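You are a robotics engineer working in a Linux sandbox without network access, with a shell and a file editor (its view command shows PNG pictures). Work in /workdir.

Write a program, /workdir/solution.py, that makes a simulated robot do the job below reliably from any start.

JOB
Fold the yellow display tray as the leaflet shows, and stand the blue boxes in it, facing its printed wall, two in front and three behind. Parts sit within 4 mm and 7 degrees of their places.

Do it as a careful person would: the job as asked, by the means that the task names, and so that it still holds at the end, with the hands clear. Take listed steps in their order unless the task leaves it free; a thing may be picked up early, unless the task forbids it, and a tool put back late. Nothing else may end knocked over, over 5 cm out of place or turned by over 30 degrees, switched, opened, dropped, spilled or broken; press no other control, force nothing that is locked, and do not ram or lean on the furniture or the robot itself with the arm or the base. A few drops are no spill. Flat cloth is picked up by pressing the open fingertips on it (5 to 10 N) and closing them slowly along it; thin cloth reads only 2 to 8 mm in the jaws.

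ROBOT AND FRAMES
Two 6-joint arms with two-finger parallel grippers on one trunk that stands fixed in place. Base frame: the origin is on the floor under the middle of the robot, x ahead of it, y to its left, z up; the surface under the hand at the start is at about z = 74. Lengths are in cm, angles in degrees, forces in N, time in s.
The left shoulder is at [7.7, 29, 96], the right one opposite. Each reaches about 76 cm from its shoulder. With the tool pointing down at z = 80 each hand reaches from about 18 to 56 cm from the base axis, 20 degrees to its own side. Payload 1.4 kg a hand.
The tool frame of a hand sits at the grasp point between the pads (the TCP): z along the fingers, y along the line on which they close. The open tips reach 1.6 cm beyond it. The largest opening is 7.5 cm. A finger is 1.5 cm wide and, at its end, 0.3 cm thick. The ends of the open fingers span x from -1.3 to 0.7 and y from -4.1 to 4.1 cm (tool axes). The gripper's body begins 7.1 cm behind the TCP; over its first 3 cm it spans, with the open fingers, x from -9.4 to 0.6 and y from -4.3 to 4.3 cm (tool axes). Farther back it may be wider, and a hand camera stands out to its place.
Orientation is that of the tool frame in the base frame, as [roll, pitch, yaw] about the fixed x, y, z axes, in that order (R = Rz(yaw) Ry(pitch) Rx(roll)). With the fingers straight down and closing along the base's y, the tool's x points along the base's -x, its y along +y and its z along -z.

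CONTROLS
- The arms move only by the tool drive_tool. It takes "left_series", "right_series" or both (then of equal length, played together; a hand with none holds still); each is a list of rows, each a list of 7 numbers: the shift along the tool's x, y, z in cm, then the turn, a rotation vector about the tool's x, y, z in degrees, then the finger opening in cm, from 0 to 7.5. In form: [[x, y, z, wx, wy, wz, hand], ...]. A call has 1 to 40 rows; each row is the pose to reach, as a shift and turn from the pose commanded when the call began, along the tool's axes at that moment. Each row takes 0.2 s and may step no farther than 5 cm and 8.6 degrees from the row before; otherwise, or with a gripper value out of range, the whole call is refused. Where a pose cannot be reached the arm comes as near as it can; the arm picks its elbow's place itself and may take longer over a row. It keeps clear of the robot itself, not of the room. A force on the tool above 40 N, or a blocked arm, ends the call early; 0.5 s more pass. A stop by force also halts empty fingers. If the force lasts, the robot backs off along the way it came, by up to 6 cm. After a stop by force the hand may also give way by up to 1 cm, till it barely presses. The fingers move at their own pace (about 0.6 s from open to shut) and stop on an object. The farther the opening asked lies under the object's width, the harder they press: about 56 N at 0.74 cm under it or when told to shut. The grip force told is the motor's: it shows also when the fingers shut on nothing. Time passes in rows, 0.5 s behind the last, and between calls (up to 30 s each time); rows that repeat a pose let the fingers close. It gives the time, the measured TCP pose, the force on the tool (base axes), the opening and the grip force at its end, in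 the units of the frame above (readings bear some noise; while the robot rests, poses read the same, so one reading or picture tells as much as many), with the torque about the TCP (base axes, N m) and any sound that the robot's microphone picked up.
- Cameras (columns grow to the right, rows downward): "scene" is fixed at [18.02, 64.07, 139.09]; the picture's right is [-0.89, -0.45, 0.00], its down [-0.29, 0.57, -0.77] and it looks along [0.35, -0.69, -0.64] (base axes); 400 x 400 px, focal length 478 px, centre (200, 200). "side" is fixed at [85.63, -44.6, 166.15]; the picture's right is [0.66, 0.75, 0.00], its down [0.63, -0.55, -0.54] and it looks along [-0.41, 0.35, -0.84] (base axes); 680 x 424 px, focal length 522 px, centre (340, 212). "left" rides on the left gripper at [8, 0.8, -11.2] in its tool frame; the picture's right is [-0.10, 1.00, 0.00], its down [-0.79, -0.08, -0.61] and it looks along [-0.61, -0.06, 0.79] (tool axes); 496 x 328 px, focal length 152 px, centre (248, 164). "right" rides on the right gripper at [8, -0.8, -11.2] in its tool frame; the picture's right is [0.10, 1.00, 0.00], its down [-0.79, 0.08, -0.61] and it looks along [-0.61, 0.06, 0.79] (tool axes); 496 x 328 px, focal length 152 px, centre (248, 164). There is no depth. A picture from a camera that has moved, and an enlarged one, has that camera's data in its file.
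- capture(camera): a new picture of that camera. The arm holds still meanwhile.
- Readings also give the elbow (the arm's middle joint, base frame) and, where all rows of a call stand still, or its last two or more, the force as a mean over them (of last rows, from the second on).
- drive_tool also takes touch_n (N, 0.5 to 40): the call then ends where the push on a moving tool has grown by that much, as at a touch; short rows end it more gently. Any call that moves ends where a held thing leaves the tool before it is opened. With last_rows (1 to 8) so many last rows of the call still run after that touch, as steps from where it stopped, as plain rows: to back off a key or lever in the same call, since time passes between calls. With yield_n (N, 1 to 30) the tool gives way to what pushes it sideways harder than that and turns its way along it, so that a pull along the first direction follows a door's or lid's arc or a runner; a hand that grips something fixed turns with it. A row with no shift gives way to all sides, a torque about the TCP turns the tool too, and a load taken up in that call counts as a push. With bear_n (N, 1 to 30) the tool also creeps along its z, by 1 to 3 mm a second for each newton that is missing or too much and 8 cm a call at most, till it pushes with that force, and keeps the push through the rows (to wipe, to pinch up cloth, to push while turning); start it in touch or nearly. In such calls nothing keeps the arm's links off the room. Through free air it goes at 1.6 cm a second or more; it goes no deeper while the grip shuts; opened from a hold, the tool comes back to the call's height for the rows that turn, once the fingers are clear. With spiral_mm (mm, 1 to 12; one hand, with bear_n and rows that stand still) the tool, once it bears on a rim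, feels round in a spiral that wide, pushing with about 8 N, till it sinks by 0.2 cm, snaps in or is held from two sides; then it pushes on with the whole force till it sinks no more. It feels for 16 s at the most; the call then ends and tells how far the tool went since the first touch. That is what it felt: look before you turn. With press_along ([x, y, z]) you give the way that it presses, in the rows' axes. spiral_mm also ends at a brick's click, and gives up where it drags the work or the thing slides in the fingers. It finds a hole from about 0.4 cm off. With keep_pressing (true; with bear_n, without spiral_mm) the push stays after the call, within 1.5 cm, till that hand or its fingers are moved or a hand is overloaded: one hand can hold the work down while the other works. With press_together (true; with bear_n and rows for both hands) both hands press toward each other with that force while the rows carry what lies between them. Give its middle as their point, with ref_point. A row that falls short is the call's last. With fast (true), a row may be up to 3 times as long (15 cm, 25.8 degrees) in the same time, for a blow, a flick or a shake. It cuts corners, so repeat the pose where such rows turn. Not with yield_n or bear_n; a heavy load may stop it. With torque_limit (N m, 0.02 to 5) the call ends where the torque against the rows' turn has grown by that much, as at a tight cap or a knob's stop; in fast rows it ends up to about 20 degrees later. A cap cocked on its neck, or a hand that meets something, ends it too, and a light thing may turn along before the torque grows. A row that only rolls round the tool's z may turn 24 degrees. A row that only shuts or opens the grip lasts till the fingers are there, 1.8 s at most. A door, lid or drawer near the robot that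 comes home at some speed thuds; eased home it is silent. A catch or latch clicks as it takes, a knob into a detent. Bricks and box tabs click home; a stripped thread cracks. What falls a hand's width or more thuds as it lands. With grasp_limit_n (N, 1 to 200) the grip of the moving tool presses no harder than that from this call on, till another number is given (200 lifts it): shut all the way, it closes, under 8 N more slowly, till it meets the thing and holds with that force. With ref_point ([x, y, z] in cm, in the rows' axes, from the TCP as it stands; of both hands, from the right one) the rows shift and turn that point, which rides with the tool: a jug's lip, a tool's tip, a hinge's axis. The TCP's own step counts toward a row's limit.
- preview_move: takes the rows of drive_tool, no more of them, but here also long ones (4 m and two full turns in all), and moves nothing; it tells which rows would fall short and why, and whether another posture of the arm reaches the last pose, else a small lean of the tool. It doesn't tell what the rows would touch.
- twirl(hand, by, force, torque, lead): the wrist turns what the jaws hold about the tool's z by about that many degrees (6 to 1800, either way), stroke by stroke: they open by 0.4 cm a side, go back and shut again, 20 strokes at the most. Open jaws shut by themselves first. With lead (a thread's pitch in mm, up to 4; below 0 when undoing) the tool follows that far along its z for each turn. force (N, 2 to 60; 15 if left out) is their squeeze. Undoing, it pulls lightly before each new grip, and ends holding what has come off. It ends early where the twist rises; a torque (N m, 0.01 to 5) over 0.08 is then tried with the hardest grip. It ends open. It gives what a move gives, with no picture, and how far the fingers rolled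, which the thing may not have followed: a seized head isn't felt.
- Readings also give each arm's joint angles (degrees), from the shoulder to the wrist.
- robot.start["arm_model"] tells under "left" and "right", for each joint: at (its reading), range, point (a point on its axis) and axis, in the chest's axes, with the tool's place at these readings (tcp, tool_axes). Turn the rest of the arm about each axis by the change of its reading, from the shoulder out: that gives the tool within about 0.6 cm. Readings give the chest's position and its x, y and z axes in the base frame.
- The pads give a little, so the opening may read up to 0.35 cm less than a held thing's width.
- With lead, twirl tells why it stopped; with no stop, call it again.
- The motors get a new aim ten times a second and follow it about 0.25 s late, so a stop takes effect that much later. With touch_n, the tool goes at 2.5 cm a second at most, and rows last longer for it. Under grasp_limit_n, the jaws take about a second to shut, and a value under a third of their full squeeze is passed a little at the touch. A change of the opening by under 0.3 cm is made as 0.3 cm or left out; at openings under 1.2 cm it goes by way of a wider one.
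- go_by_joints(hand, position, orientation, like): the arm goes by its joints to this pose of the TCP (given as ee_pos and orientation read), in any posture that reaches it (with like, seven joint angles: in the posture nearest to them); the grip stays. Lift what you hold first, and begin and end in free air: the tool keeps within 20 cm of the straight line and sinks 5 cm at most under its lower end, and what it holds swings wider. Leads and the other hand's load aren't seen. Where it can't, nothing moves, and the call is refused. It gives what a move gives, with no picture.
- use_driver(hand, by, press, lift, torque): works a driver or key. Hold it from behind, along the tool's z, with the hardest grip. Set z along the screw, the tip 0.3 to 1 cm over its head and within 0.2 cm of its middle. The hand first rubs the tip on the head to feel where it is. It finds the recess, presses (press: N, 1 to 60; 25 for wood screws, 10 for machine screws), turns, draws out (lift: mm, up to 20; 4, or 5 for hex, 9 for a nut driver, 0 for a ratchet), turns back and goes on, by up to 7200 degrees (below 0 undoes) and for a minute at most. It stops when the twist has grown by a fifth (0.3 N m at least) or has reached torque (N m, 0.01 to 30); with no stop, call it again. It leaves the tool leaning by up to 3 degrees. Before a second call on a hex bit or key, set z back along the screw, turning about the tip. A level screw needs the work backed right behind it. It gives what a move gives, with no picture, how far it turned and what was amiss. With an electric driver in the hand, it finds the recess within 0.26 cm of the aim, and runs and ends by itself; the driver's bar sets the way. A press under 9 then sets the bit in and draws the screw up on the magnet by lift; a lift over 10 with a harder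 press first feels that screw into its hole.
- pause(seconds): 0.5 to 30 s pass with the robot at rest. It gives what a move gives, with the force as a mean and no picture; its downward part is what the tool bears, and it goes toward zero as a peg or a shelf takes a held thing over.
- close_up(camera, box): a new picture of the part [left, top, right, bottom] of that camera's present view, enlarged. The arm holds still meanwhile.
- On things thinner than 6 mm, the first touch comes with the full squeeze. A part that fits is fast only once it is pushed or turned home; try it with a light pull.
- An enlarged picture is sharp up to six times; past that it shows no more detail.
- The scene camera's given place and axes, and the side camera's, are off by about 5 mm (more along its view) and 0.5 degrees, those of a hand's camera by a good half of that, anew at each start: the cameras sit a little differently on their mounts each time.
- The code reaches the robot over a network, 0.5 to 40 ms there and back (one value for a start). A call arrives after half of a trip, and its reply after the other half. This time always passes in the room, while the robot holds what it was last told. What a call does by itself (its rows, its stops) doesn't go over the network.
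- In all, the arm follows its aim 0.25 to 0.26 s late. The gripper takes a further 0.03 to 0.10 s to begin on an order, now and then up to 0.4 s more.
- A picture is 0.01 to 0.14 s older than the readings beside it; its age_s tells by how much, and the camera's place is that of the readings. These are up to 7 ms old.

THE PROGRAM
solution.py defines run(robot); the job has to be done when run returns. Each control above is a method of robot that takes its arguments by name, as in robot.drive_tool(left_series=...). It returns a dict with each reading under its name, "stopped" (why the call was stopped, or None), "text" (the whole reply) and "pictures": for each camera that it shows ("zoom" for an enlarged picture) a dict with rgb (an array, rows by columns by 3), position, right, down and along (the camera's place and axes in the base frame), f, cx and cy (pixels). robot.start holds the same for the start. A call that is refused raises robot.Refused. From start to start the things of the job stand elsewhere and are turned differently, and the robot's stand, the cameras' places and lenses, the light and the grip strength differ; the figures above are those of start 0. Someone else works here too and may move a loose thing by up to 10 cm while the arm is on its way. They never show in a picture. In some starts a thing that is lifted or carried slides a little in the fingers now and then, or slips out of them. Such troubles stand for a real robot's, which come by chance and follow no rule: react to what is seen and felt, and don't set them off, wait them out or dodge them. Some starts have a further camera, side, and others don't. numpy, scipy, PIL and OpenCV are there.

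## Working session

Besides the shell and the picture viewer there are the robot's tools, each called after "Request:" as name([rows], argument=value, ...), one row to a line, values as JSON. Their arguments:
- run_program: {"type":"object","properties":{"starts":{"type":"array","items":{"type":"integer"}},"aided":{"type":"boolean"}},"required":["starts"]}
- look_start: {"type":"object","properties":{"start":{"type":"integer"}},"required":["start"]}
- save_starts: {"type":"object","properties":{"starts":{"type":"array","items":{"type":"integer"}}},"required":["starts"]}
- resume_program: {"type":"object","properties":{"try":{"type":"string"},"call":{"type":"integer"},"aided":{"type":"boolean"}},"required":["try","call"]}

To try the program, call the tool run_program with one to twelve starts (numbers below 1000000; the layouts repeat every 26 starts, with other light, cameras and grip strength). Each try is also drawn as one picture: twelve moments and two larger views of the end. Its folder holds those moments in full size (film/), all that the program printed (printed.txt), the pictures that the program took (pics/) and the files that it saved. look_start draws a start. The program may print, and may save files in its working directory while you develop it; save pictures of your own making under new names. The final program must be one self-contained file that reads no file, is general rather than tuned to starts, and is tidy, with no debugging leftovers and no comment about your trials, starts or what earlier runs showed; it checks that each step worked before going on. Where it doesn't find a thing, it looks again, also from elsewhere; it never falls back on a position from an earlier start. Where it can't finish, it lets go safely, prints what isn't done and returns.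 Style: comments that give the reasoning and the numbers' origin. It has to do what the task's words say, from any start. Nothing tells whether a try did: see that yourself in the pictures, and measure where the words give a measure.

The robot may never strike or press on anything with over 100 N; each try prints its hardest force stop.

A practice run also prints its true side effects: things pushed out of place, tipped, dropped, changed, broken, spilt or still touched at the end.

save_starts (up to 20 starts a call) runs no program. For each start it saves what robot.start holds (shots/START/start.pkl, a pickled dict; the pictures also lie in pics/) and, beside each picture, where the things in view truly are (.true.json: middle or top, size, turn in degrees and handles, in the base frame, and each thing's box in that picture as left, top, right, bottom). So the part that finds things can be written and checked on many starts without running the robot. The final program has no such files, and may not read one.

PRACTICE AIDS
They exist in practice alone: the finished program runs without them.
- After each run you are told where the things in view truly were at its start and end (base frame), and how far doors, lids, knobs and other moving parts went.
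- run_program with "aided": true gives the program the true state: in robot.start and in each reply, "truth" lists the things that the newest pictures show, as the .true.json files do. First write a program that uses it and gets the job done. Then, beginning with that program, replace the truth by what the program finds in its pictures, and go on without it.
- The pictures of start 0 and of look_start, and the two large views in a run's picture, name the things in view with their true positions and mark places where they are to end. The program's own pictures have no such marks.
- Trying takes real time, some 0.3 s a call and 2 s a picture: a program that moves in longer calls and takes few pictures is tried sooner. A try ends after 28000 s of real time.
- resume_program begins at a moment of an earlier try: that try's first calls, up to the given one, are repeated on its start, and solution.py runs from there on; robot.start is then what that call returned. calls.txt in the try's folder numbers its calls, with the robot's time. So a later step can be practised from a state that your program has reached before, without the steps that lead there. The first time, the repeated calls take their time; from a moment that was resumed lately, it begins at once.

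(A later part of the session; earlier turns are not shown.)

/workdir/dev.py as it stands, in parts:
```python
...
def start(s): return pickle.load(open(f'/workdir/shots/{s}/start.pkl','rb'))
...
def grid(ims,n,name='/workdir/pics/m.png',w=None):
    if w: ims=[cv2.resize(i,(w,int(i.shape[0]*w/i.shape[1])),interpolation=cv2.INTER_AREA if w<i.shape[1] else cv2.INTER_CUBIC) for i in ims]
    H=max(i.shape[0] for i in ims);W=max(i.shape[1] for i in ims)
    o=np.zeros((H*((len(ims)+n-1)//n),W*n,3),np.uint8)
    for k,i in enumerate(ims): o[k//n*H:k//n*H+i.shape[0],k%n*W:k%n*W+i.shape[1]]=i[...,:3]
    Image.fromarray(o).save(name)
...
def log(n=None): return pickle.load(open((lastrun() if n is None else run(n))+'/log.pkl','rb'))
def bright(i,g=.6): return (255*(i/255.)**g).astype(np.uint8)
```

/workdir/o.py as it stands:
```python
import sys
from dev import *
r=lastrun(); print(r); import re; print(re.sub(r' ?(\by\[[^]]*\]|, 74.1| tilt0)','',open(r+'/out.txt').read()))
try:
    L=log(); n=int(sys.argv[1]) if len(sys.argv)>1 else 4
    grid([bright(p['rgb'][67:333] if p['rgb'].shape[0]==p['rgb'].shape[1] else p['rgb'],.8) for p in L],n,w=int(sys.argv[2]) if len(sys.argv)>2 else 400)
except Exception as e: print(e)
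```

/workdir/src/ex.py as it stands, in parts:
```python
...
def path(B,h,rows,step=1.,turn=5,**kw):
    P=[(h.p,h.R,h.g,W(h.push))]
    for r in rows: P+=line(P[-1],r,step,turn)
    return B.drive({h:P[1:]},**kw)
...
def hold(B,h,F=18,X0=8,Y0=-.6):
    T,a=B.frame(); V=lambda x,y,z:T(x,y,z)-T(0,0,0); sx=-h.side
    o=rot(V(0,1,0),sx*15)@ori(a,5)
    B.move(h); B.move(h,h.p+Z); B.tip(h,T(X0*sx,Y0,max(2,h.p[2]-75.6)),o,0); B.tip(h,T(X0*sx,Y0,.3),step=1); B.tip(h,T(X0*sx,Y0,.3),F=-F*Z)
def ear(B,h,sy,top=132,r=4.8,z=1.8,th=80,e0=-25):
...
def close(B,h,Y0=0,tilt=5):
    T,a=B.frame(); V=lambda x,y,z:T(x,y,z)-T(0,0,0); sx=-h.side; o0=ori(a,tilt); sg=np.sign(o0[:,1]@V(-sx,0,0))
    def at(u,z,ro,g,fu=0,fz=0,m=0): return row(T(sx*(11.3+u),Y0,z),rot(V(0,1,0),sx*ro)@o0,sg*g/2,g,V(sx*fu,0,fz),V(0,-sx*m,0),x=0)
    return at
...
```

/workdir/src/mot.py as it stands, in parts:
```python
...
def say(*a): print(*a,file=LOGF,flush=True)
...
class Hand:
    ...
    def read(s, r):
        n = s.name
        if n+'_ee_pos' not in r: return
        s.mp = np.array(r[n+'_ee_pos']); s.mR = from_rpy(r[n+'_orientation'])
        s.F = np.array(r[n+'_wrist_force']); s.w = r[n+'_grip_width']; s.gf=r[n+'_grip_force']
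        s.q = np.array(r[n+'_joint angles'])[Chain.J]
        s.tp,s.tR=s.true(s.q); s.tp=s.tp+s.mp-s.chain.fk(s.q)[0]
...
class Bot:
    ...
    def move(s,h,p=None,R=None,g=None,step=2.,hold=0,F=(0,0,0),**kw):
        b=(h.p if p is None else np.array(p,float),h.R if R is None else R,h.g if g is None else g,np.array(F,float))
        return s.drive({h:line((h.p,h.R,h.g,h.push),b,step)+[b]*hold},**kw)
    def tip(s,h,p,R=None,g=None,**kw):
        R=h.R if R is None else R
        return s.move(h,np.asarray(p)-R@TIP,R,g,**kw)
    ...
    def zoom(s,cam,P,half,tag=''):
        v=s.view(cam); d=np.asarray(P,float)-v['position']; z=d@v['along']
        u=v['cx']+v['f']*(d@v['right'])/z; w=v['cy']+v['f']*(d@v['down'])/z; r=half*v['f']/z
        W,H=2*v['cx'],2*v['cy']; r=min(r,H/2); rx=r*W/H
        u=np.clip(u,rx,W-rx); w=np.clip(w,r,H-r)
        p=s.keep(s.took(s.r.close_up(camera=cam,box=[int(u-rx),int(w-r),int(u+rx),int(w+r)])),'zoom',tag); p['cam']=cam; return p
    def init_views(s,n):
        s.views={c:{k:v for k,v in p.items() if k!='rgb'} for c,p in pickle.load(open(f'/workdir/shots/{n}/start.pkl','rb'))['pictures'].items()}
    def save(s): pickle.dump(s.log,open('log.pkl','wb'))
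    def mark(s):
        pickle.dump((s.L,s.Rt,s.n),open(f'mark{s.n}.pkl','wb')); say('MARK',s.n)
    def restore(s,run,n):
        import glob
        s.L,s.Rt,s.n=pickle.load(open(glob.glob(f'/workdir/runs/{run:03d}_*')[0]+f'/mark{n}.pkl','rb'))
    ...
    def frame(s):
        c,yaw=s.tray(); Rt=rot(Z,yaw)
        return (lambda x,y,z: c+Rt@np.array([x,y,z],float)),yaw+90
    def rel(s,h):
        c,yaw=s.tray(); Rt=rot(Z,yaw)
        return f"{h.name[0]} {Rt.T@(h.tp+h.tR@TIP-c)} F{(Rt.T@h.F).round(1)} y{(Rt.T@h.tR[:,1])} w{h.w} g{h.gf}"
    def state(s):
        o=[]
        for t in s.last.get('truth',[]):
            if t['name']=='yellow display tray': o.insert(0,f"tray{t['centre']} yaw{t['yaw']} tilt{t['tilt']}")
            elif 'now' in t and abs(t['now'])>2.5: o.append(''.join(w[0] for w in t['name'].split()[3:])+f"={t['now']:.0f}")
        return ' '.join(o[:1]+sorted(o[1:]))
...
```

View /workdir/pics/m.png

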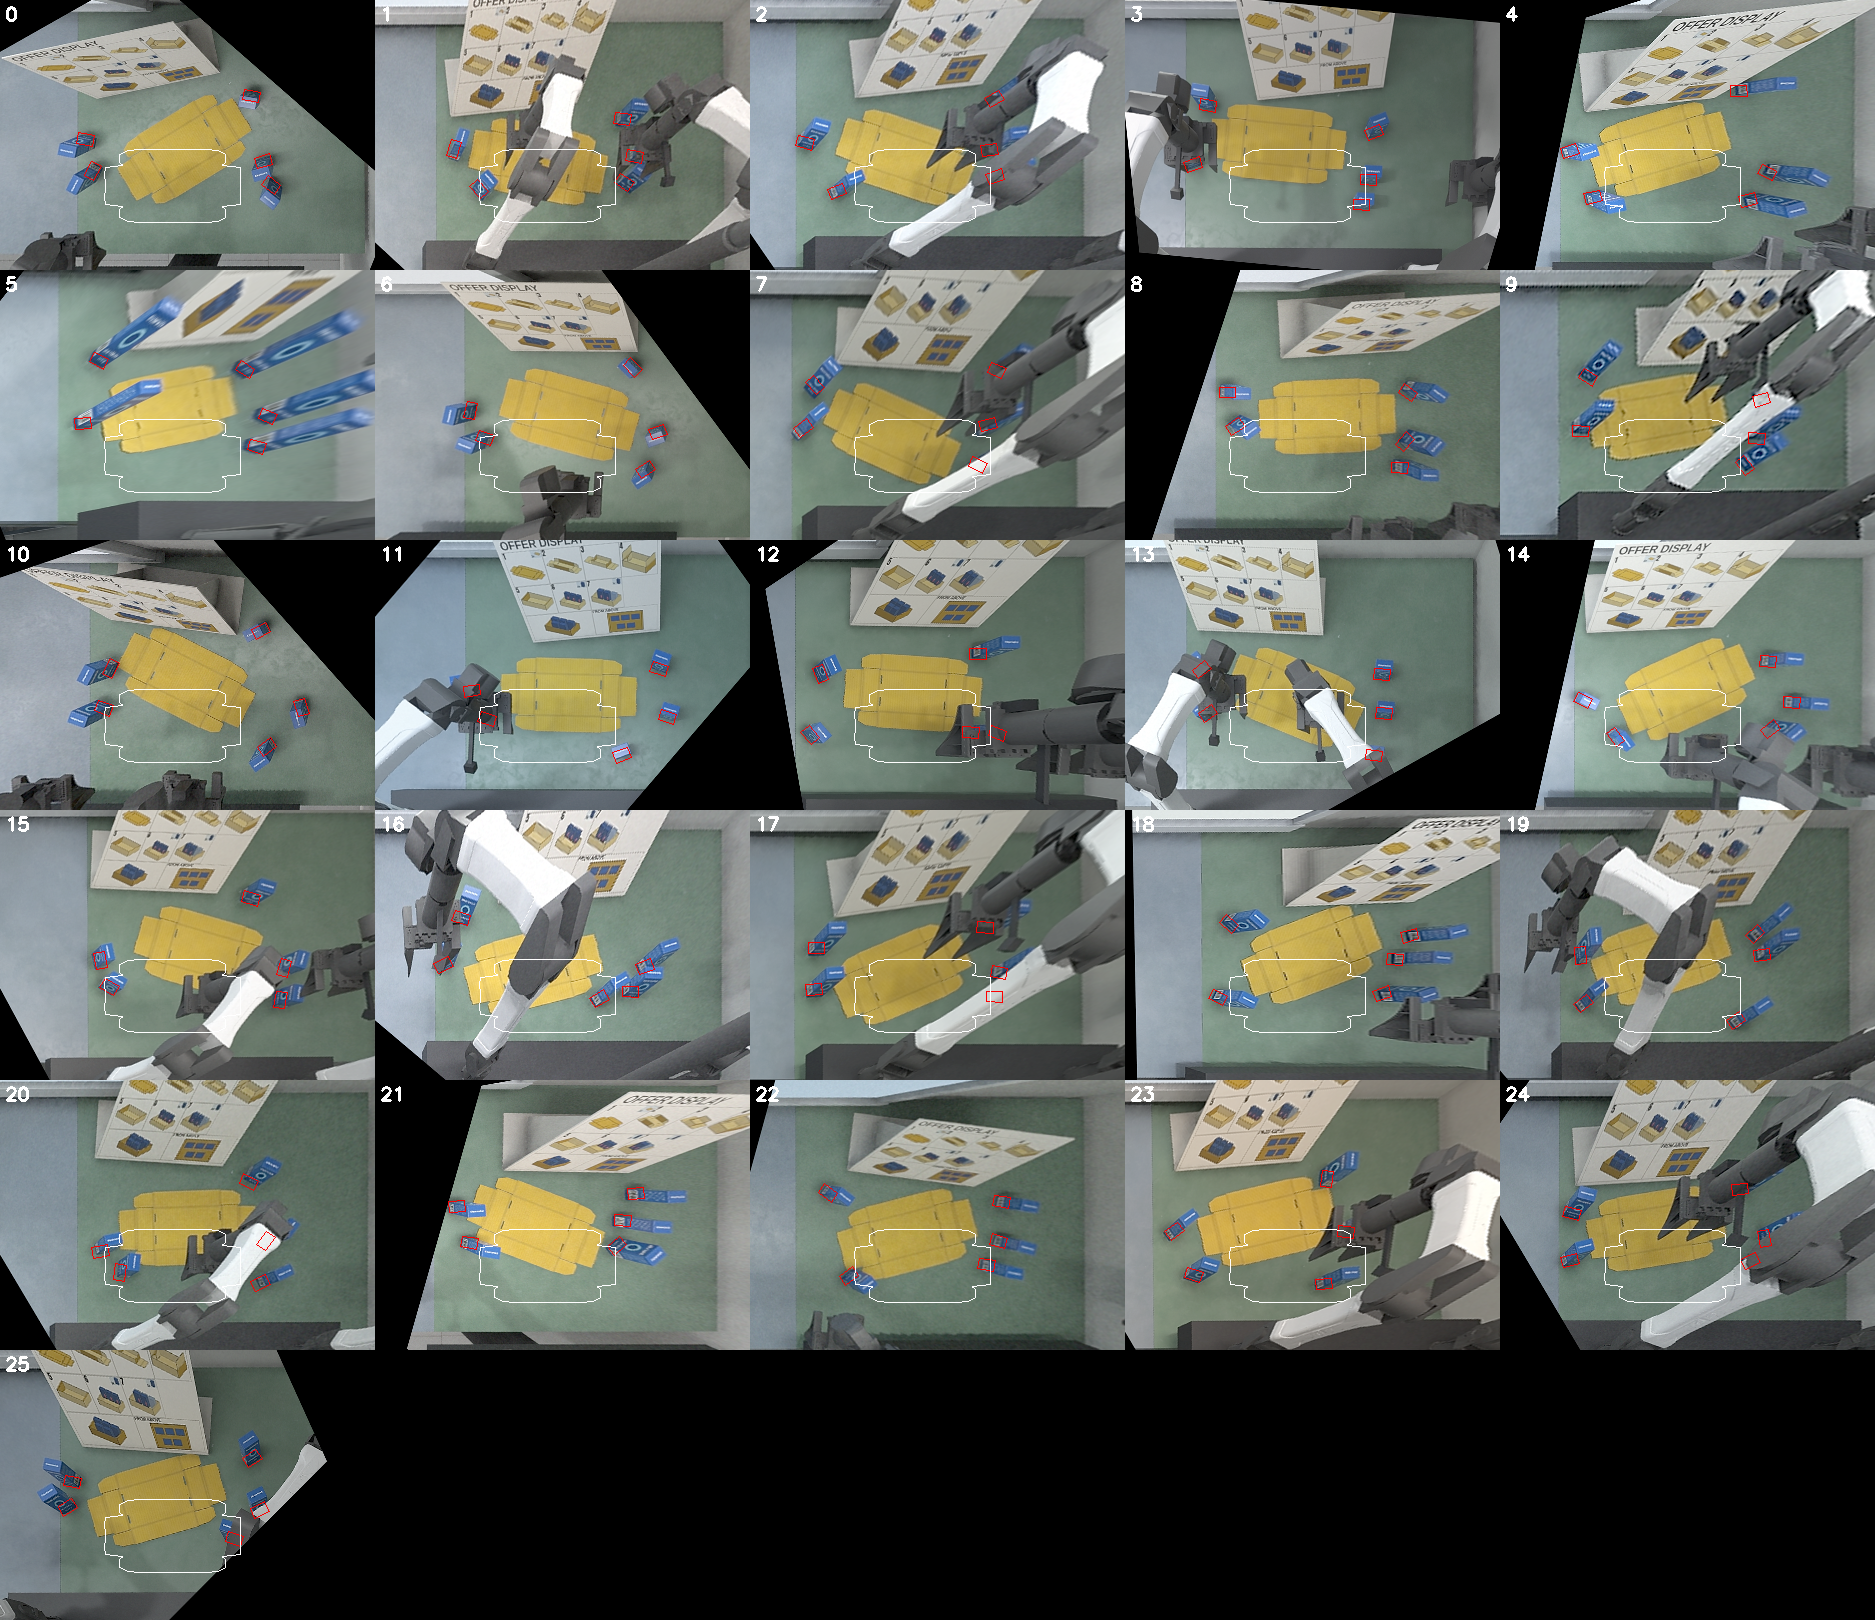

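```bash
cd /workdir; cat runs/052_start11/solution.py 2>/dev/null | head -30; cat > solution.py <<'E'
import sys; sys.path.insert(0,'/workdir/src')
from ex import *
def run(robot):
    B=Bot(robot); B.init_views(11); B.restore(58,267); L,R=B.L,B.Rt
    try:
        B.move(L); B.move(L,L.p+9*Z); T,a=B.frame()
        B.tip(L,T(-16,0,10),ori(a,5))
        B.tip(R,T(4,0,9),rot(T(0,1,0)-T(0,0,0),15)@ori(a,5),0)
        hold(B,R,20,4); B.tip(L,T(-16,0,10),ori(a,5))
        B.mark()
        ear(B,L,-1,162,5.2,2.4,90); ear(B,L,1,162,5.4,2.7,90); B.mark()
        at=close(B,L); off=.2
        def go(A,**kw):
            r=path(B,L,[at(v[0]+off,*v[1:]) for v in A],grasp_limit_n=40); B.zoom('scene',T(-11,0,3),9); say(A[-1],B.rel(L),B.state(),r.get('heard'))
        go([(12.5,8,35,0),(12.5,.7,35,0)])
        go([(9.3,.7,38,0,-.5),(6.6,.7,38,0,-2),(6.2,2.2,35,0,-1,1.5),(5.3,3.8,28,0,-1.5,1.5),(4,5.2,22,0,-2,1.5),(2.1,6.2,15,0,-2.5,1),(-.4,6.5,10,0,-3.5,0)])
        go([(-.7,6.1,10,0,-6,-12),(-1.1,5.3,10,0,-3,-16),(-1.8,4,10,0,2,-8)])
        go([(-1.8,5.5,10,0,0,-2),(0,7.2,20,0,-2),(2.2,7.5,30,0,-1),(5.5,7,38,0),(5.5,9,38,4.4)]); B.mark()
        go([(2,8,38,4.4,-1),(-1,7.2,36,4.6,-1.5,-1.5),(-2.8,5.6,30,4.6,-1.5,-2),(-3.2,4.2,18,4.4,-1,-3),(-3.2,2.2,0,3.7,0,-2)])
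        go([(-2.2,2.2,2,2.5,0,-1)]*2+[(-1.4,2.4,4,1.6)]*2+[(-.85,2.6,2,.9)]*2+[(-.55,2.6,0,.3)]*4)
        go([(-.55,1.6,-4,.3,0,-12)]*2); go([(-2,1.8,0,3.5)]*2+[(-2,7,0,3.5)]); off=0
        go([(-.35,7,0,0)]*3+[(-.35,5.6,0,0),(-.35,5.4,0,0,0,-10),(-.35,5.4,0,0,0,-20)]); go([(-.35,5.6,0,0),(-.35,10,0,0)]); B.mark()
    finally: B.save()
E
```

```text
import sys; sys.path.insert(0,'/workdir/src')
from ex import *
def run(robot):
    B=Bot(robot); B.init_views(11); B.restore(51,202); L,R=B.L,B.Rt
    ear(B,R,-1,top=162,th=90,r=5.2,z=2.4); ear(B,R,1,top=162,th=90,r=5.4,z=2.7); B.mark()
    at=close(B,R); path(B,R,[at(12.5,8,35,0)],2); path(B,R,[at(12.5,.7,35,0)]); hold(B,L,F=20,X0=4); B.mark()
    at=close(B,R); T,a=B.frame(); ex=T(1,0,0)-T(0,0,0); off=0
    for i,A in enumerate(([(9.3,.7,38,0,-1),(8.8,3,38,0,-1,1),(7.6,4.9,38,0,-1.5,1),(6.3,6.6,38,0,-2),(4.7,7.8,38,0,-2),(2.8,8.6,40,2,-2),(.4,8.7,40,4.4,-1.5,-1),(-2.2,7.5,40,4.8,-1.5,-1.5)],
        [(-3.1,5.8,32,4.6,-1.5,-3)],[(-3.1,4.5,22,4,-1.5,-4)],[(-2.7,3.3,14,3.2,-1,-4)],[(-1.9,2.3,7,2.2,-1,-4)],[(-1.3,1.8,2,1.4,-1,-3)],[(-.85,1.7,0,.8,-1,-2)]*3,[(-.85,1.7,0,.3,-1,-2)]*3,[(-2,1.8,0,3.5)]*3)):
        path(B,R,[at(v[0]+off,*v[1:]) for v in A],grasp_limit_n=40); e=(R.p-R.tp)@ex-off; off+=.5*e
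        B.zoom('scene',T(12,0,3),9); say(A[-1],round(e,2),B.rel(R),B.state())
    B.mark(); B.save()
```

Request:
resume_program(try="058_start11", call=267, aided=true)

```text
start 11: the program ran to its end; ended at 598 s after 43 calls; force stops 0; side effects: offer tray is still touched; picture: runs/059_start11/film.png
truly, at the start (base frame, cm): yellow display tray middle [47.2, -6.9, 74.1], turned -91.0 degrees; cistern block box middle [40.4, 20.1, 78.1], turned -107.0 degrees; cistern block box middle [49.7, 25.2, 78.1], turned -81.0 degrees; cistern block box middle [28.3, -24.8, 78.1], turned -69.0 degrees; cistern block box middle [41.0, -40.0, 78.1], turned -106.0 degrees; cistern block box middle [57.0, -37.3, 78.1], turned -111.0 degrees; yellow display tray left front ear middle [38.1, 7.4, 74.1], turned to 0.0 degrees (shut 90.0, open 0.0); yellow display tray left outer wall middle [47.6, 7.1, 74.1], turned to 0.0 degrees (shut 90.0, open 0.0); yellow display tray left wall top middle [47.6, 10.1, 74.1], turned to 0.0 degrees (shut 90.0, open 0.0); yellow display tray front wall middle [37.7, -6.7, 74.1], turned to 0.0 degrees (shut 90.0, open 0.0); yellow display tray left inner wall middle [47.7, 13.0, 74.1], turned to 0.0 degrees (shut 90.0, open 0.0); yellow display tray left back ear middle [57.0, 6.9, 74.1], turned to 0.0 degrees (shut 90.0, open 0.0); yellow display tray back wall middle [56.8, -7.1, 74.1], turned to 0.0 degrees (shut 90.0, open 0.0); yellow display tray right front ear middle [37.5, -20.8, 74.1], turned to 0.0 degrees (shut 90.0, open 0.0); yellow display tray right outer wall middle [46.9, -20.9, 74.1], turned to 0.0 degrees (shut 90.0, open 0.0); yellow display tray right wall top middle [46.8, -23.9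, 74.1], turned to 0.0 degrees (shut 90.0, open 0.0)
truly, at the end (base frame, cm): yellow display tray middle [38.3, -3.1, 74.1], turned -97.0 degrees; cistern block box middle [57.7, 17.1, 78.1], turned -90.0 degrees; cistern block box middle [48.1, 19.0, 76.1], turned -79.0 degrees; cistern block box middle [51.5, -29.1, 78.1], turned -91.0 degrees; cistern block box middle [59.6, -26.9, 78.1], turned -90.0 degrees; cistern block box middle [57.0, -37.3, 78.1], turned -111.0 degrees; yellow display tray right inner wall middle [37.0, -13.7, 76.8], turned to 86.8 degrees (shut 90.0, open 0.0); yellow display tray right outer wall middle [36.9, -14.4, 76.8], turned to 89.5 degrees (shut 90.0, open 0.0); yellow display tray right front ear middle [33.3, -13.6, 76.6], turned to 89.6 degrees (shut 90.0, open 0.0); yellow display tray right wall top middle [37.0, -14.1, 79.4], turned to 92.5 degrees (shut 90.0, open 0.0); yellow display tray front wall middle [31.6, -2.3, 76.8], turned to 91.4 degrees (shut 90.0, open 0.0); yellow display tray back wall middle [45.1, -4.0, 76.8], turned to 91.4 degrees (shut 90.0, open 0.0); yellow display tray left front ear middle [36.0, 8.5, 76.6], turned to 84.4 degrees (shut 90.0, open 0.0); yellow display tray left back ear middle [43.5, 7.6, 76.6], turned to 84.0 degrees (shut 90.0, open 0.0); yellow display tray left outer wall middle [40.0, 10.8, 74.2], turned to 0.4 degrees (shut 90.0, open 0.0); yellow display tray left wall top middle [40.4, 13.7, 74.2], turned to -3.8 degrees (shut 90.0, open 0.0)
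truly, parts that move: yellow display tray left front ear turns from 90 (shut) to 0 (open) degrees: 0 at the start, -36.4 to 162.7 on the way, 84.4 at the end; yellow display tray left outer wall turns from 90 (shut) to 0 (open) degrees: 0 at the start, 0 to 0.4 on the way, 0.4 at the end; yellow display tray left wall top turns from 90 (shut) to 0 (open) degrees: 0 at the start, -3.8 to 0.3 on the way, -3.8 at the end; yellow display tray front wall turns from 90 (shut) to 0 (open) degrees: 0 at the start, 0 to 91.5 on the way, 91.4 at the end; yellow display tray left inner wall turns from 90 (shut) to 0 (open) degrees: 0 at the start, 0 to 19.7 on the way, 4.3 at the end; yellow display tray left back ear turns from 90 (shut) to 0 (open) degrees: 0 at the start, -34.6 to 155.8 on the way, 84 at the end; yellow display tray back wall turns from 90 (shut) to 0 (open) degrees: 0 at the start, 0 to 91.5 on the way, 91.4 at the end; yellow display tray right front ear turns from 90 (shut) to 0 (open) degrees: 0 at the start, 0 to 90 on the way, 89.6 at the end
```

```bash
cd /workdir; python3 o.py 4 400
```

```text
/workdir/runs/059_start11
MARK 277
got 0 l [-16.66  -7.18   2.2 ] F[0.1 0.7 0. ] w1.78 g0.2 tray[38.5, -3.3] yaw-98.0 fw=88 lfe=-10 liw=20 rbe=90 rfe=90 riw=87 row=90 rwt=93
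ear 90 l [-11.1   -1.49   2.07] F[-1.4 -5.1  0.7] w0.26 g21.2 tray[38.4, -3.2] yaw-97.0 bw=88 fw=90 lfe=90 rbe=90 rfe=90 riw=87 row=90 rwt=92
GAP [7.1 6.4 5.7 5.1 4.2 3.3 2.5 1.8 1.2 0.5 0.  0.  0.3 0.3 0.3 0.2]
TXT the left forearm leant on something, up to 8 N
ear 162 l [-5.95 -5.14  2.07] F[3.1 4.5 0.7] w0.26 g20.7 tray[38.4, -3.2] yaw-97.0 bw=88 fw=91 lfe=163 rbe=90 rfe=90 riw=87 row=90 rwt=92
GAP [ 0.2  0.3  0.3  0.2  0.   0.   0.3  0.9  1.4  2.   2.7  3.3  4.   4.8  5.6  6.4  7.2  8.   8.8  9.1  9.1  9.1  9.2  9.4  9.6  9.9 10.2 10.5]
TXT the left forearm leant on something, up to 8 N
free tray[38.3, -3.1] yaw-97.0 bw=88 fw=89 lfe=85 rbe=90 rfe=90 riw=87 row=90 rwt=92
got 0 l [-16.84   6.76   2.29] F[-1.1  0.2 -0.9] w2.59 g0.2 tray[38.3, -3.1] yaw-97.0 fw=89 lbe=-6 liw=20 rbe=90 rfe=90 riw=87 row=90 rwt=92
ear 90 l [-11.08   1.25   2.18] F[-0.8 -1.7  0.8] w0.26 g17.5 tray[38.3, -3.1] yaw-97.0 fw=89 lbe=89 lfe=85 rbe=90 rfe=90 riw=87 row=90 rwt=92
ear 162 l [-5.84  4.87  2.11] F[-0.5 -3.2  1.7] w0.33 g15.8 tray[38.3, -3.1] yaw-97.0 bw=90 fw=89 lbe=156 lfe=85 rbe=90 rfe=90 riw=87 row=90 rwt=92
free tray[38.3, -3.1] yaw-97.0 bw=90 fw=89 lbe=84 lfe=85 rbe=90 rfe=90 riw=87 row=90 rwt=92
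MARK 289
(12.5, 0.7, 35, 0) l [-23.84   1.44   3.27] F[ 0.3 -4.9 12.6] w0.0 g39.6 tray[38.3, -3.1] yaw-97.0 bw=90 fw=89 lbe=84 liw=20 rfe=90 riw=87 row=90 rwt=92 None
(-0.4, 6.5, 10, 0, -3.5, 0) l [-9.39  0.17  6.57] F[-1.1 -4.4 -0.2] w0.0 g39.7 tray[38.3, -3.1] yaw-97.0 bw=90 fw=89 lbe=84 lfe=85 lwt=-4 rfe=90 riw=87 row=90 rwt=92 None
(-1.8, 4, 10, 0, 2, -8) l [-12.2   -1.78   1.04] F[-0.6 -2.   0.9] w0.0 g39.0 tray[38.3, -3.1] yaw-97.0 fw=89 lbe=79 lfe=60 liw=4 lwt=-4 rfe=90 riw=87 row=90 rwt=92 None
(5.5, 9, 38, 4.4) l [-18.94  -0.11   7.45] F[ 0.8 -1.4 -2. ] w4.37 g0.0 tray[38.3, -3.1] yaw-97.0 bw=90 fw=89 lfe=66 liw=4 lwt=-4 rfe=90 riw=87 row=90 rwt=92 None
MARK 297
(-3.2, 2.2, 0, 3.7, 0, -2) l [-10.84  -0.22   1.47] F[-0.5 -0.5  0.2] w3.66 g0.1 tray[38.3, -3.1] yaw-97.0 bw=90 fw=89 lbe=79 lfe=77 lwt=-4 rfe=90 riw=87 row=90 rwt=92 None
STOP stopped in row 10 (left hand): the held thing left the tool; the commanded pose is now the measured one
(-0.55, 2.6, 0, 0.3) l [-11.19  -0.02   2.3 ] F[-1.1 -3.  -2.1] w0.3 g3.5 tray[38.3, -3.1] yaw-97.0 bw=90 fw=89 lbe=88 lfe=88 lwt=-4 rfe=90 riw=87 row=90 rwt=92 None
(-0.55, 1.6, -4, 0.3, 0, -12) l [-11.14  -0.05   1.32] F[-2.9 -3.2  9.2] w0.37 g7.3 tray[38.3, -3.1] yaw-97.0 bw=92 fw=92 lbe=90 lfe=90 lwt=-4 rfe=90 riw=87 row=90 rwt=92 None
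(-2, 7, 0, 3.5) l [-11.33  -0.2    6.79] F[ 0.5  0.9 -2.7] w3.48 g0.1 tray[38.3, -3.1] yaw-97.0 bw=91 fw=91 lbe=84 lfe=85 lwt=-4 rfe=90 riw=87 row=90 rwt=92 None
(-0.35, 5.4, 0, 0, 0, -20) l [-11.4   -0.82   3.87] F[ 0.3  1.5 15.7] w0.0 g26.8 tray[38.3, -3.1] yaw-97.0 bw=91 fw=92 lbe=84 lfe=85 lwt=-4 rfe=90 riw=87 row=90 rwt=92 None
(-0.35, 10, 0, 0) l [-11.01  -0.1    9.79] F[ 2.1  4.6 -1.7] w0.0 g27.0 tray[38.3, -3.1] yaw-97.0 bw=91 fw=91 lbe=84 lfe=84 lwt=-4 rfe=90 riw=87 row=90 rwt=92 None
MARK 310
```

```bash
cd /workdir; python3 - <<'E'
s=open('solution.py').read()
a=s.index("        B.move(L); B.move"); b=s.index("        at=close(B,L)")
s=s[:a]+s[b:]
s=s.replace("restore(58,267)","restore(59,289)").replace("at=close(B,L); off","at=close(B,L,-3); off")
s=s.replace("(5.3,3.8,28,0,-1.5,1.5),","(5.3,3.8,28,0,-1.5,1.5)]); at=close(B,L); go([")
open('solution.py','w').write(s)
E
```

```text
(no output)
```

Request:
resume_program(try="059_start11", call=289, aided=true)

```text
start 11: the program crashed; ended at 566 s after 1 calls; force stops 0; side effects: offer tray is still touched; picture: runs/060_start11/film.png
truly, at the start (base frame, cm): yellow display tray middle [47.2, -6.9, 74.1], turned -91.0 degrees; cistern block box middle [40.4, 20.1, 78.1], turned -107.0 degrees; cistern block box middle [49.7, 25.2, 78.1], turned -81.0 degrees; cistern block box middle [28.3, -24.8, 78.1], turned -69.0 degrees; cistern block box middle [41.0, -40.0, 78.1], turned -106.0 degrees; cistern block box middle [57.0, -37.3, 78.1], turned -111.0 degrees; yellow display tray left front ear middle [38.1, 7.4, 74.1], turned to 0.0 degrees (shut 90.0, open 0.0); yellow display tray left outer wall middle [47.6, 7.1, 74.1], turned to 0.0 degrees (shut 90.0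, open 0.0); yellow display tray left wall top middle [47.6, 10.1, 74.1], turned to 0.0 degrees (shut 90.0, open 0.0); yellow display tray front wall middle [37.7, -6.7, 74.1], turned to 0.0 degrees (shut 90.0, open 0.0); yellow display tray left inner wall middle [47.7, 13.0, 74.1], turned to 0.0 degrees (shut 90.0, open 0.0); yellow display tray left back ear middle [57.0, 6.9, 74.1], turned to 0.0 degrees (shut 90.0, open 0.0); yellow display tray back wall middle [56.8, -7.1, 74.1], turned to 0.0 degrees (shut 90.0, open 0.0); yellow display tray right front ear middle [37.5, -20.8, 74.1], turned to 0.0 degrees (shut 90.0, open 0.0); yellow display tray right outer wall middle [46.9, -20.9, 74.1], turned to 0.0 degrees (shut 90.0, open 0.0); yellow display tray right wall top middle [46.8, -23.9, 74.1], turned to 0.0 degrees (shut 90.0, open 0.0)
truly, at the end (base frame, cm): yellow display tray middle [38.3, -3.1, 74.1], turned -97.0 degrees; cistern block box middle [57.7, 17.1, 78.1], turned -90.0 degrees; cistern block box middle [50.2, 25.6, 78.1], turned -81.0 degrees; cistern block box middle [51.5, -29.1, 78.1], turned -91.0 degrees; cistern block box middle [59.6, -26.9, 78.1], turned -90.0 degrees; cistern block box middle [57.0, -37.3, 78.1], turned -111.0 degrees; yellow display tray right inner wall middle [37.0, -13.7, 76.8], turned to 86.7 degrees (shut 90.0, open 0.0); yellow display tray left inner wall middle [40.8, 16.5, 75.1], turned to 19.7 degrees (shut 90.0, open 0.0); yellow display tray right outer wall middle [36.9, -14.4, 76.8], turned to 89.5 degrees (shut 90.0, open 0.0); yellow display tray right front ear middle [33.2, -13.6, 76.7], turned to 89.6 degrees (shut 90.0, open 0.0); yellow display tray right wall top middle [37.0, -14.1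, 79.4], turned to 92.5 degrees (shut 90.0, open 0.0); yellow display tray front wall middle [31.5, -2.3, 76.8], turned to 89.3 degrees (shut 90.0, open 0.0); yellow display tray left wall top middle [40.4, 13.7, 74.2], turned to 0.3 degrees (shut 90.0, open 0.0); yellow display tray back wall middle [45.2, -4.0, 76.8], turned to 89.9 degrees (shut 90.0, open 0.0); yellow display tray left outer wall middle [40.1, 10.8, 74.2], turned to 0.4 degrees (shut 90.0, open 0.0); yellow display tray left front ear middle [35.9, 8.5, 76.7], turned to 85.1 degrees (shut 90.0, open 0.0)
truly, parts that move: yellow display tray left front ear turns from 90 (shut) to 0 (open) degrees: 0 at the start, -36.4 to 162.7 on the way, 85.1 at the end; yellow display tray left outer wall turns from 90 (shut) to 0 (open) degrees: 0 at the start, 0 to 0.4 on the way, 0.4 at the end; yellow display tray left wall top turns from 90 (shut) to 0 (open) degrees: 0 at the start, 0 to 0.3 on the way, 0.3 at the end; yellow display tray front wall turns from 90 (shut) to 0 (open) degrees: 0 at the start, 0 to 90.7 on the way, 89.3 at the end; yellow display tray left inner wall turns from 90 (shut) to 0 (open) degrees: 0 at the start, 0 to 19.7 on the way, 19.7 at the end; yellow display tray left back ear turns from 90 (shut) to 0 (open) degrees: 0 at the start, -34.6 to 155.8 on the way, 84 at the end; yellow display tray back wall turns from 90 (shut) to 0 (open) degrees: 0 at the start, 0 to 89.9 on the way, 89.9 at the end; yellow display tray right front ear turns from 90 (shut) to 0 (open) degrees: 0 at the start, 0 to 89.6 on the way, 89.6 at the end
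Traceback (most recent call last):
  File "solution.py", line 9, in run
    go([(12.5,8,35,0),(12.5,.7,35,0)])
    ~~^^^^^^^^^^^^^^^^^^^^^^^^^^^^^^^^
  File "solution.py", line 8, in go
    r=path(B,L,[at(v[0]+off,*v[1:]) for v in A],grasp_limit_n=40); B.zoom('scene',T(-11,0,3),9); say(A[-1],B.rel(L),B.state(),r.get('heard'))
                                                                                  ^
NameError: name 'T' is not defined. Did you mean: 'TS'?
```

```bash
cd /workdir; python3 o.py 4 400
```

```text
/workdir/runs/060_start11

max() iterable argument is empty
```

```bash
cd /workdir; sed -i 's/    try:/    T,a=B.frame()\n    try:/' solution.py
```

```text
(no output)
```

Request:
resume_program(try="059_start11", call=289, aided=true)

```text
start 11: the program crashed; ended at 588 s after 17 calls; force stops 1, the hardest at 212 N; side effects: offer tray is still touched; picture: runs/061_start11/film.png
truly, at the start (base frame, cm): yellow display tray middle [47.2, -6.9, 74.1], turned -91.0 degrees; cistern block box middle [40.4, 20.1, 78.1], turned -107.0 degrees; cistern block box middle [49.7, 25.2, 78.1], turned -81.0 degrees; cistern block box middle [28.3, -24.8, 78.1], turned -69.0 degrees; cistern block box middle [41.0, -40.0, 78.1], turned -106.0 degrees; cistern block box middle [57.0, -37.3, 78.1], turned -111.0 degrees; yellow display tray left front ear middle [38.1, 7.4, 74.1], turned to 0.0 degrees (shut 90.0, open 0.0); yellow display tray left outer wall middle [47.6, 7.1, 74.1], turned to 0.0 degrees (shut 90.0, open 0.0); yellow display tray left wall top middle [47.6, 10.1, 74.1], turned to 0.0 degrees (shut 90.0, open 0.0); yellow display tray front wall middle [37.7, -6.7, 74.1], turned to 0.0 degrees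 (shut 90.0, open 0.0); yellow display tray left inner wall middle [47.7, 13.0, 74.1], turned to 0.0 degrees (shut 90.0, open 0.0); yellow display tray left back ear middle [57.0, 6.9, 74.1], turned to 0.0 degrees (shut 90.0, open 0.0); yellow display tray back wall middle [56.8, -7.1, 74.1], turned to 0.0 degrees (shut 90.0, open 0.0); yellow display tray right front ear middle [37.5, -20.8, 74.1], turned to 0.0 degrees (shut 90.0, open 0.0); yellow display tray right outer wall middle [46.9, -20.9, 74.1], turned to 0.0 degrees (shut 90.0, open 0.0); yellow display tray right wall top middle [46.8, -23.9, 74.1], turned to 0.0 degrees (shut 90.0, open 0.0)
truly, at the end (base frame, cm): yellow display tray middle [38.3, -3.1, 74.2], turned -97.0 degrees; cistern block box middle [57.7, 17.1, 78.1], turned -90.0 degrees; cistern block box middle [50.2, 25.6, 78.1], turned -81.0 degrees; cistern block box middle [51.5, -29.1, 78.1], turned -91.0 degrees; cistern block box middle [59.6, -26.9, 78.1], turned -90.0 degrees; cistern block box middle [57.0, -37.3, 78.1], turned -111.0 degrees; yellow display tray left outer wall middle [39.7, 8.1, 76.8], turned to 89.8 degrees (shut 90.0, open 0.0); yellow display tray left inner wall middle [39.7, 7.4, 77.1], turned to 108.8 degrees (shut 90.0, open 0.0); yellow display tray left front ear middle [36.0, 8.3, 76.6], turned to 89.6 degrees (shut 90.0, open 0.0); yellow display tray left wall top middle [39.7, 7.8, 79.6], turned to 69.5 degrees (shut 90.0, open 0.0); yellow display tray left back ear middle [43.5, 7.3, 76.7], turned to 89.6 degrees (shut 90.0, open 0.0); yellow display tray right inner wall middle [37.0, -13.7, 76.8], turned to 86.7 degrees (shut 90.0, open 0.0); yellow display tray right outer wall middle [36.9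, -14.4, 76.8], turned to 89.5 degrees (shut 90.0, open 0.0); yellow display tray right front ear middle [33.2, -13.6, 76.6], turned to 89.6 degrees (shut 90.0, open 0.0); yellow display tray right wall top middle [37.0, -14.1, 79.4], turned to 92.5 degrees (shut 90.0, open 0.0); yellow display tray front wall middle [31.6, -2.3, 76.8], turned to 91.4 degrees (shut 90.0, open 0.0)
truly, parts that move: yellow display tray left front ear turns from 90 (shut) to 0 (open) degrees: 0 at the start, 0 to 111.6 on the way, 89.6 at the end; yellow display tray left outer wall turns from 90 (shut) to 0 (open) degrees: 0 at the start, 0 to 90.5 on the way, 89.8 at the end; yellow display tray left wall top turns from 90 (shut) to 0 (open) degrees: 0 at the start, 0 to 98.7 on the way, 69.5 at the end; yellow display tray front wall turns from 90 (shut) to 0 (open) degrees: 0 at the start, 0 to 91.5 on the way, 91.4 at the end; yellow display tray left inner wall turns from 90 (shut) to 0 (open) degrees: 0 at the start, 0 to 108.8 on the way, 108.8 at the end; yellow display tray left back ear turns from 90 (shut) to 0 (open) degrees: 0 at the start, 0 to 90.1 on the way, 89.6 at the end; yellow display tray back wall turns from 90 (shut) to 0 (open) degrees: 0 at the start, 0 to 89.9 on the way, 89.5 at the end; yellow display tray right front ear turns from 90 (shut) to 0 (open) degrees: 0 at the start, 0 to 89.6 on the way, 89.6 at the end
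Traceback (most recent call last):
  File "solution.py", line 16, in run
    go([(-.55,1.6,-4,.3,0,-12)]*2); go([(-2,1.8,0,3.5)]*2+[(-2,7,0,3.5)]); off=0
                                    ~~^^^^^^^^^^^^^^^^^^^^^^^^^^^^^^^^^^^
  File "solution.py", line 9, in go
    r=path(B,L,[at(v[0]+off,*v[1:]) for v in A],grasp_limit_n=40); B.zoom('scene',T(-11,0,3),9); say(A[-1],B.rel(L),B.state(),r.get('heard'))
  File "/workdir/src/ex.py", line 35, in path
    return B.drive({h:P[1:]},**kw)
           ~~~~~~~^^^^^^^^^^^^^^^^
  File "/workdir/src/mot.py", line 92, in drive
    s.save(); raise RuntimeError('short')
              ^^^^^^^^^^^^^^^^^^^^^^^^^^^
RuntimeError: short
```

```bash
cd /workdir; python3 o.py 4 400
```

```text
/workdir/runs/061_start11
(12.5, 0.7, 35, 0) l [-24.35  -3.25   0.45] F[ 0.6 -1.9  1.4] w0.0 g39.2 tray[38.3, -3.1] yaw-97.0 bw=90 fw=89 lfe=85 liw=20 rfe=90 riw=87 row=90 rwt=92 None
(5.3, 3.8, 28, 0, -1.5, 1.5) l [-17.56  -3.34   3.56] F[-4.3 -1.8 -2. ] w0.0 g39.2 tray[38.3, -3.1] yaw-97.0 bw=90 fw=89 lfe=85 liw=46 low=18 lwt=14 rfe=90 riw=87 row=90 rwt=92 None
(-0.4, 6.5, 10, 0, -3.5, 0) l [-10.89  -0.14   6.59] F[-4.5 -4.8  3.2] w0.0 g39.1 tray[38.3, -3.1] yaw-97.0 fw=89 lbe=90 lfe=90 liw=28 low=90 lwt=8 rfe=90 riw=87 row=90 rwt=92 None
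(-1.8, 4, 10, 0, 2, -8) l [-9.61 -0.78  2.25] F[2.7 1.8 4.6] w0.0 g38.7 tray[38.3, -3.1] yaw-97.0 fw=89 lbe=90 lfe=90 liw=60 low=89 lwt=99 rfe=90 riw=87 row=90 rwt=92 None
(5.5, 9, 38, 4.4) l [-19.03  -0.09   7.46] F[ 1.  -1.8 -1.1] w4.37 g0.1 tray[38.3, -3.1] yaw-97.0 bw=90 fw=89 lfe=86 liw=30 low=48 lwt=52 rfe=90 riw=87 row=90 rwt=92 None
MARK 299
(-3.2, 2.2, 0, 3.7, 0, -2) l [-9.86 -0.32  4.06] F[-2.2 -4.8 11.9] w3.81 g7.8 tray[38.3, -3.1] yaw-97.0 fw=92 lbe=89 lfe=112 liw=78 low=86 lwt=42 rfe=90 riw=87 row=90 rwt=92 None
(-0.55, 2.6, 0, 0.3) l [-10.86  -0.27   2.86] F[-2.6 -2.6  3.5] w1.07 g33.4 tray[38.3, -3.1] yaw-97.0 fw=91 lbe=90 lfe=90 liw=105 low=90 lwt=70 rfe=90 riw=87 row=90 rwt=92 None
(-0.55, 1.6, -4, 0.3, 0, -12) l [-11.05  -0.35   2.69] F[-3.1 -4.1 18.7] w0.89 g38.3 tray[38.3, -3.1] yaw-97.0 fw=91 lbe=90 lfe=90 liw=108 low=90 lwt=72 rfe=90 riw=87 row=90 rwt=92 None
STOP stopped in row 2 (left hand): the force on the tool passed its limit at 212 N (the readings are from after the stop); the commanded pose is now the measured one
TXT stops so far: 1, the hardest at 212 N
```

```bash
cd /workdir
cat runs/007_*/solution.py | head -40; tail -12 runs/058_*/out.txt | cut -c1-250; python3 -c "
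from dev import *
L=[p for p in log(7) if p['tag']=='cal']
grid([bright(p['rgb'],.8) for p in L if p['cam']=='right'],3)
print(L[0].keys()); st=start(11); print(st.keys()); print(st['arm_model']['right'])
for s in range(8): st=start(s); print(st['chest position'],[(k,p['rgb'].shape,round(p['f'],1)) for k,p in st['pictures'].items()],st['left_ee_pos'],st['right_ee_pos'])
"
```

```text
import sys; sys.path.insert(0,'/workdir/src')
from mot import *
def run(robot):
    B=Bot(robot); B.init_views(); L,R=B.L,B.Rt
    B.jump(R,[30,-45,97],ori(-20,10))
    B.jump(L,[31,12,96],ori(0,0))
    for h,k,park in((L,1,[30,35,97]),(R,-1,None)):
        if k<0: B.jump(R,[35,-20,96],ori(0,10))
        for p,t,sp in [((40,6,92),15,30),((42,0,86),15,30),((42,0,86),30,30),((40,0,86),15,-30),((40,0,86),15,90),((48,-4,86),30,30),((36,0,82),0,30),((36,0,82),45,0),((40,6,92),15,30)]:
            p=np.array(p,float); p[1]=p[1]*k-(7 if k<0 else 0)
            B.move(h,p,ori(h.head(p),t,sp*k),0)
            print(h.info()); B.shot(h.name,'cal')
        B.zoom(h.name,h.mp,3,'tip')
        if park: B.move(h,park,ori(0,10))
    for sp in(0,45,90,-45):
        B.move(R,[45,-7,80],ori(30,75,sp),0)
        print(R.info())
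        B.zoom('side',R.mp-R.mR[:,2]*4,9,'shape')
        B.zoom('scene',R.mp-R.mR[:,2]*4,9,'shape')
    print(B.state())
    B.save()
(-2, 7, 0, 3.5) 0.0 r [11.05  0.02  6.91] F[ 0.4 -0.4 -1.5] y[-1.   -0.01 -0.  ] w3.48 g0.0 tray[38.5, -3.3, 74.1] yaw-98.0 tilt0 bw=87 fw=87 lfe=-36 rbe=90 rfe=90 riw=104 row=90 rwt=75 ['stopped', 'text', 'time', 'chest position', 'chest axes', 'tru
(-0.35, 7, 0, 0) -0.02 r [10.98  0.03  6.95] F[ 1.  -0.1 -0.4] y[-1. -0. -0.] w0.37 g0.1 tray[38.5, -3.3, 74.1] yaw-98.0 tilt0 bw=87 fw=87 lfe=-36 rbe=90 rfe=90 riw=104 row=90 rwt=75 ['stopped', 'text', 'time', 'chest position', 'chest axes', 'truth'
(-0.35, 5.6, 0, 0) 0.1 r [10.85  0.09  5.73] F[0.2 2.3 3.5] y[-1. -0.  0.] w0.0 g33.1 tray[38.5, -3.3, 74.1] yaw-98.0 tilt0 bw=87 fw=87 lfe=-36 rbe=90 rfe=90 riw=100 row=90 rwt=79 ['stopped', 'text', 'time', 'chest position', 'chest axes', 'truth', '
TXT heard: click, click
(-0.35, 5.4, 0, 0, 0, -10) 0.01 r [10.94  0.11  5.64] F[ 0.6  0.8 14. ] y[-1. -0.  0.] w0.0 g33.0 tray[38.5, -3.3, 74.1] yaw-98.0 tilt0 bw=88 fw=88 lfe=-36 rbe=90 rfe=90 riw=98 row=90 rwt=81 ['stopped', 'text', 'time', 'chest position', 'chest axes',
(-0.35, 5.4, 0, 0, 0, -20) 0.04 r [10.91  0.08  5.48] F[ 0.8  0.2 22.7] y[-1. -0.  0.] w0.0 g33.1 tray[38.5, -3.3, 74.1] yaw-98.0 tilt0 bw=88 fw=88 lfe=-36 rbe=90 rfe=90 riw=88 row=90 rwt=92 ['stopped', 'text', 'time', 'chest position', 'chest axes',
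(-0.35, 5.4, 0, 0, 0, -27) -0.15 r [11.11 -0.2   5.13] F[ 0.5  0.9 28.6] y[-1.   -0.   -0.01] w0.0 g32.6 tray[38.5, -3.3, 74.1] yaw-98.0 tilt0 bw=88 fw=88 lfe=-36 rbe=90 rfe=90 riw=87 row=90 rwt=94 ['stopped', 'text', 'time', 'chest position', 'chest
(-0.35, 10, 0, 0) 0.09 r [10.86  0.05 10.02] F[-0.1 -0.5 -1.4] y[-1.  0.  0.] w0.0 g33.2 tray[38.5, -3.3, 74.1] yaw-98.0 tilt0 bw=88 fw=88 lfe=-36 rbe=90 rfe=90 riw=87 row=90 rwt=93 ['stopped', 'text', 'time', 'chest position', 'chest axes', 'truth',
(8, 14, 10, 0) 0.14 r [19.16 -0.08 13.96] F[-1.1  3.1 -0.4] y[-0.99 -0.01  0.17] w0.0 g32.9 tray[38.5, -3.3, 74.1] yaw-98.0 tilt0 bw=88 fw=88 lbe=-35 lfe=-36 liw=20 riw=87 row=90 rwt=93 ['stopped', 'text', 'time', 'chest position', 'chest axes', 'tru
MARK 267
dict_keys(['position', 'right', 'down', 'along', 'f', 'cx', 'cy', 'age_s', 'rgb', 'tag', 'truth', 'left_hand', 'right_hand', 'cam'])
dict_keys(['stopped', 'text', 'time', 'left_ee_pos', 'left_orientation', 'left_wrist_force', 'left_wrist_torque', 'left_grip_width', 'left_grip_force', 'left_joint angles', 'left_elbow', 'right_ee_pos', 'right_orientation', 'right_wrist_force', 'right_wrist_torque', 'right_grip_width', 'right_grip_force', 'right_joint angles', 'right_elbow', 'chest position', 'chest axes', 'pictures', 'arm_model'])
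{'at': [-43.7, 23.87, 0.0, 81.86, 73.64, 90.4, -43.52], 'range': [[-148.0, 173.0], [-88.0, 118.0], [0.0, 0.0], [2.0, 175.0], [-88.0, 88.0], [2.0, 178.0], [-118.0, 118.0]], 'point': [[6.0, -30.0, -4.09], [7.45, -31.38, 0.0], [7.45, -31.38, 0.0], [15.17, -38.76, 24.14], [33.4, -56.18, 23.28], [36.31, -58.96, 15.92], [33.47, -56.28, 12.35]], 'axis': [[0.0, 0.0, 1.0], [0.6908, 0.723, 0.0], [0.0, 0.0, 0.0], [0.6908, 0.723, 0.0], [0.6908, 0.723, 0.0], [-0.723, 0.6908, -0.0111], [0.0032, -0.0128, -0.9999]], 'slides': [False, False, False, False, False, False, False], 'tcp': [29.11, -56.43, -0.77], 'tool_axes': [[-1.0, 0.0031, -0.0033], [0.0032, 0.9999, -0.0127], [0.0032, -0.0128, -0.9999]]}
[0.01, 0.0, 96.0] [('scene', (400, 400, 3), 478.5), ('right', (328, 496, 3), 152.3), ('left', (328, 496, 3), 152.3), ('side', (424, 680, 3), 522.0)] [31.17, 11.84, 95.22] [25.77, -47.32, 100.54]
[0.0, -0.0, 96.01] [('scene', (400, 400, 3), 424.8), ('right', (328, 496, 3), 152.3), ('left', (328, 496, 3), 152.3), ('side', (424, 680, 3), 582.5)] [34.99, 18.09, 95.08] [30.96, -12.23, 95.2]
[0.02, -0.0, 96.01] [('scene', (400, 400, 3), 428.1), ('right', (328, 496, 3), 152.3), ('left', (328, 496, 3), 152.3), ('side', (424, 680, 3), 582.5)] [29.19, 16.26, 99.15] [28.53, -43.18, 99.93]
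[-0.02, 0.02, 95.99] [('scene', (400, 400, 3), 429.5), ('right', (328, 496, 3), 152.3), ('left', (328, 496, 3), 152.3), ('side', (424, 680, 3), 560.5)] [36.57, 24.79, 95.23] [27.93, -44.54, 94.97]
[0.01, 0.02, 96.0] [('scene', (400, 400, 3), 385.7), ('right', (328, 496, 3), 152.3), ('left', (328, 496, 3), 152.3), ('side', (424, 680, 3), 500.6)] [28.27, 18.09, 100.68] [32.32, -8.36, 95.22]
[0.01, 0.0, 96.0] [('scene', (400, 400, 3), 549.5), ('right', (328, 496, 3), 152.3), ('left', (328, 496, 3), 152.3), ('side', (424, 680, 3), 582.5)] [26.77, 46.11, 100.44] [26.12, -46.96, 100.45]
[0.01, -0.02, 95.99] [('scene', (400, 400, 3), 484.9), ('right', (328, 496, 3), 152.3), ('left', (328, 496, 3), 152.3), ('side', (424, 680, 3), 417.8)] [28.28, 43.66, 100.72] [34.0, -20.01, 95.16]
[-0.0, 0.01, 96.01] [('scene', (400, 400, 3), 451.3), ('right', (328, 496, 3), 152.3), ('left', (328, 496, 3), 152.3), ('side', (424, 680, 3), 582.5)] [28.67, 17.34, 98.53] [28.43, -42.89, 94.94]
```

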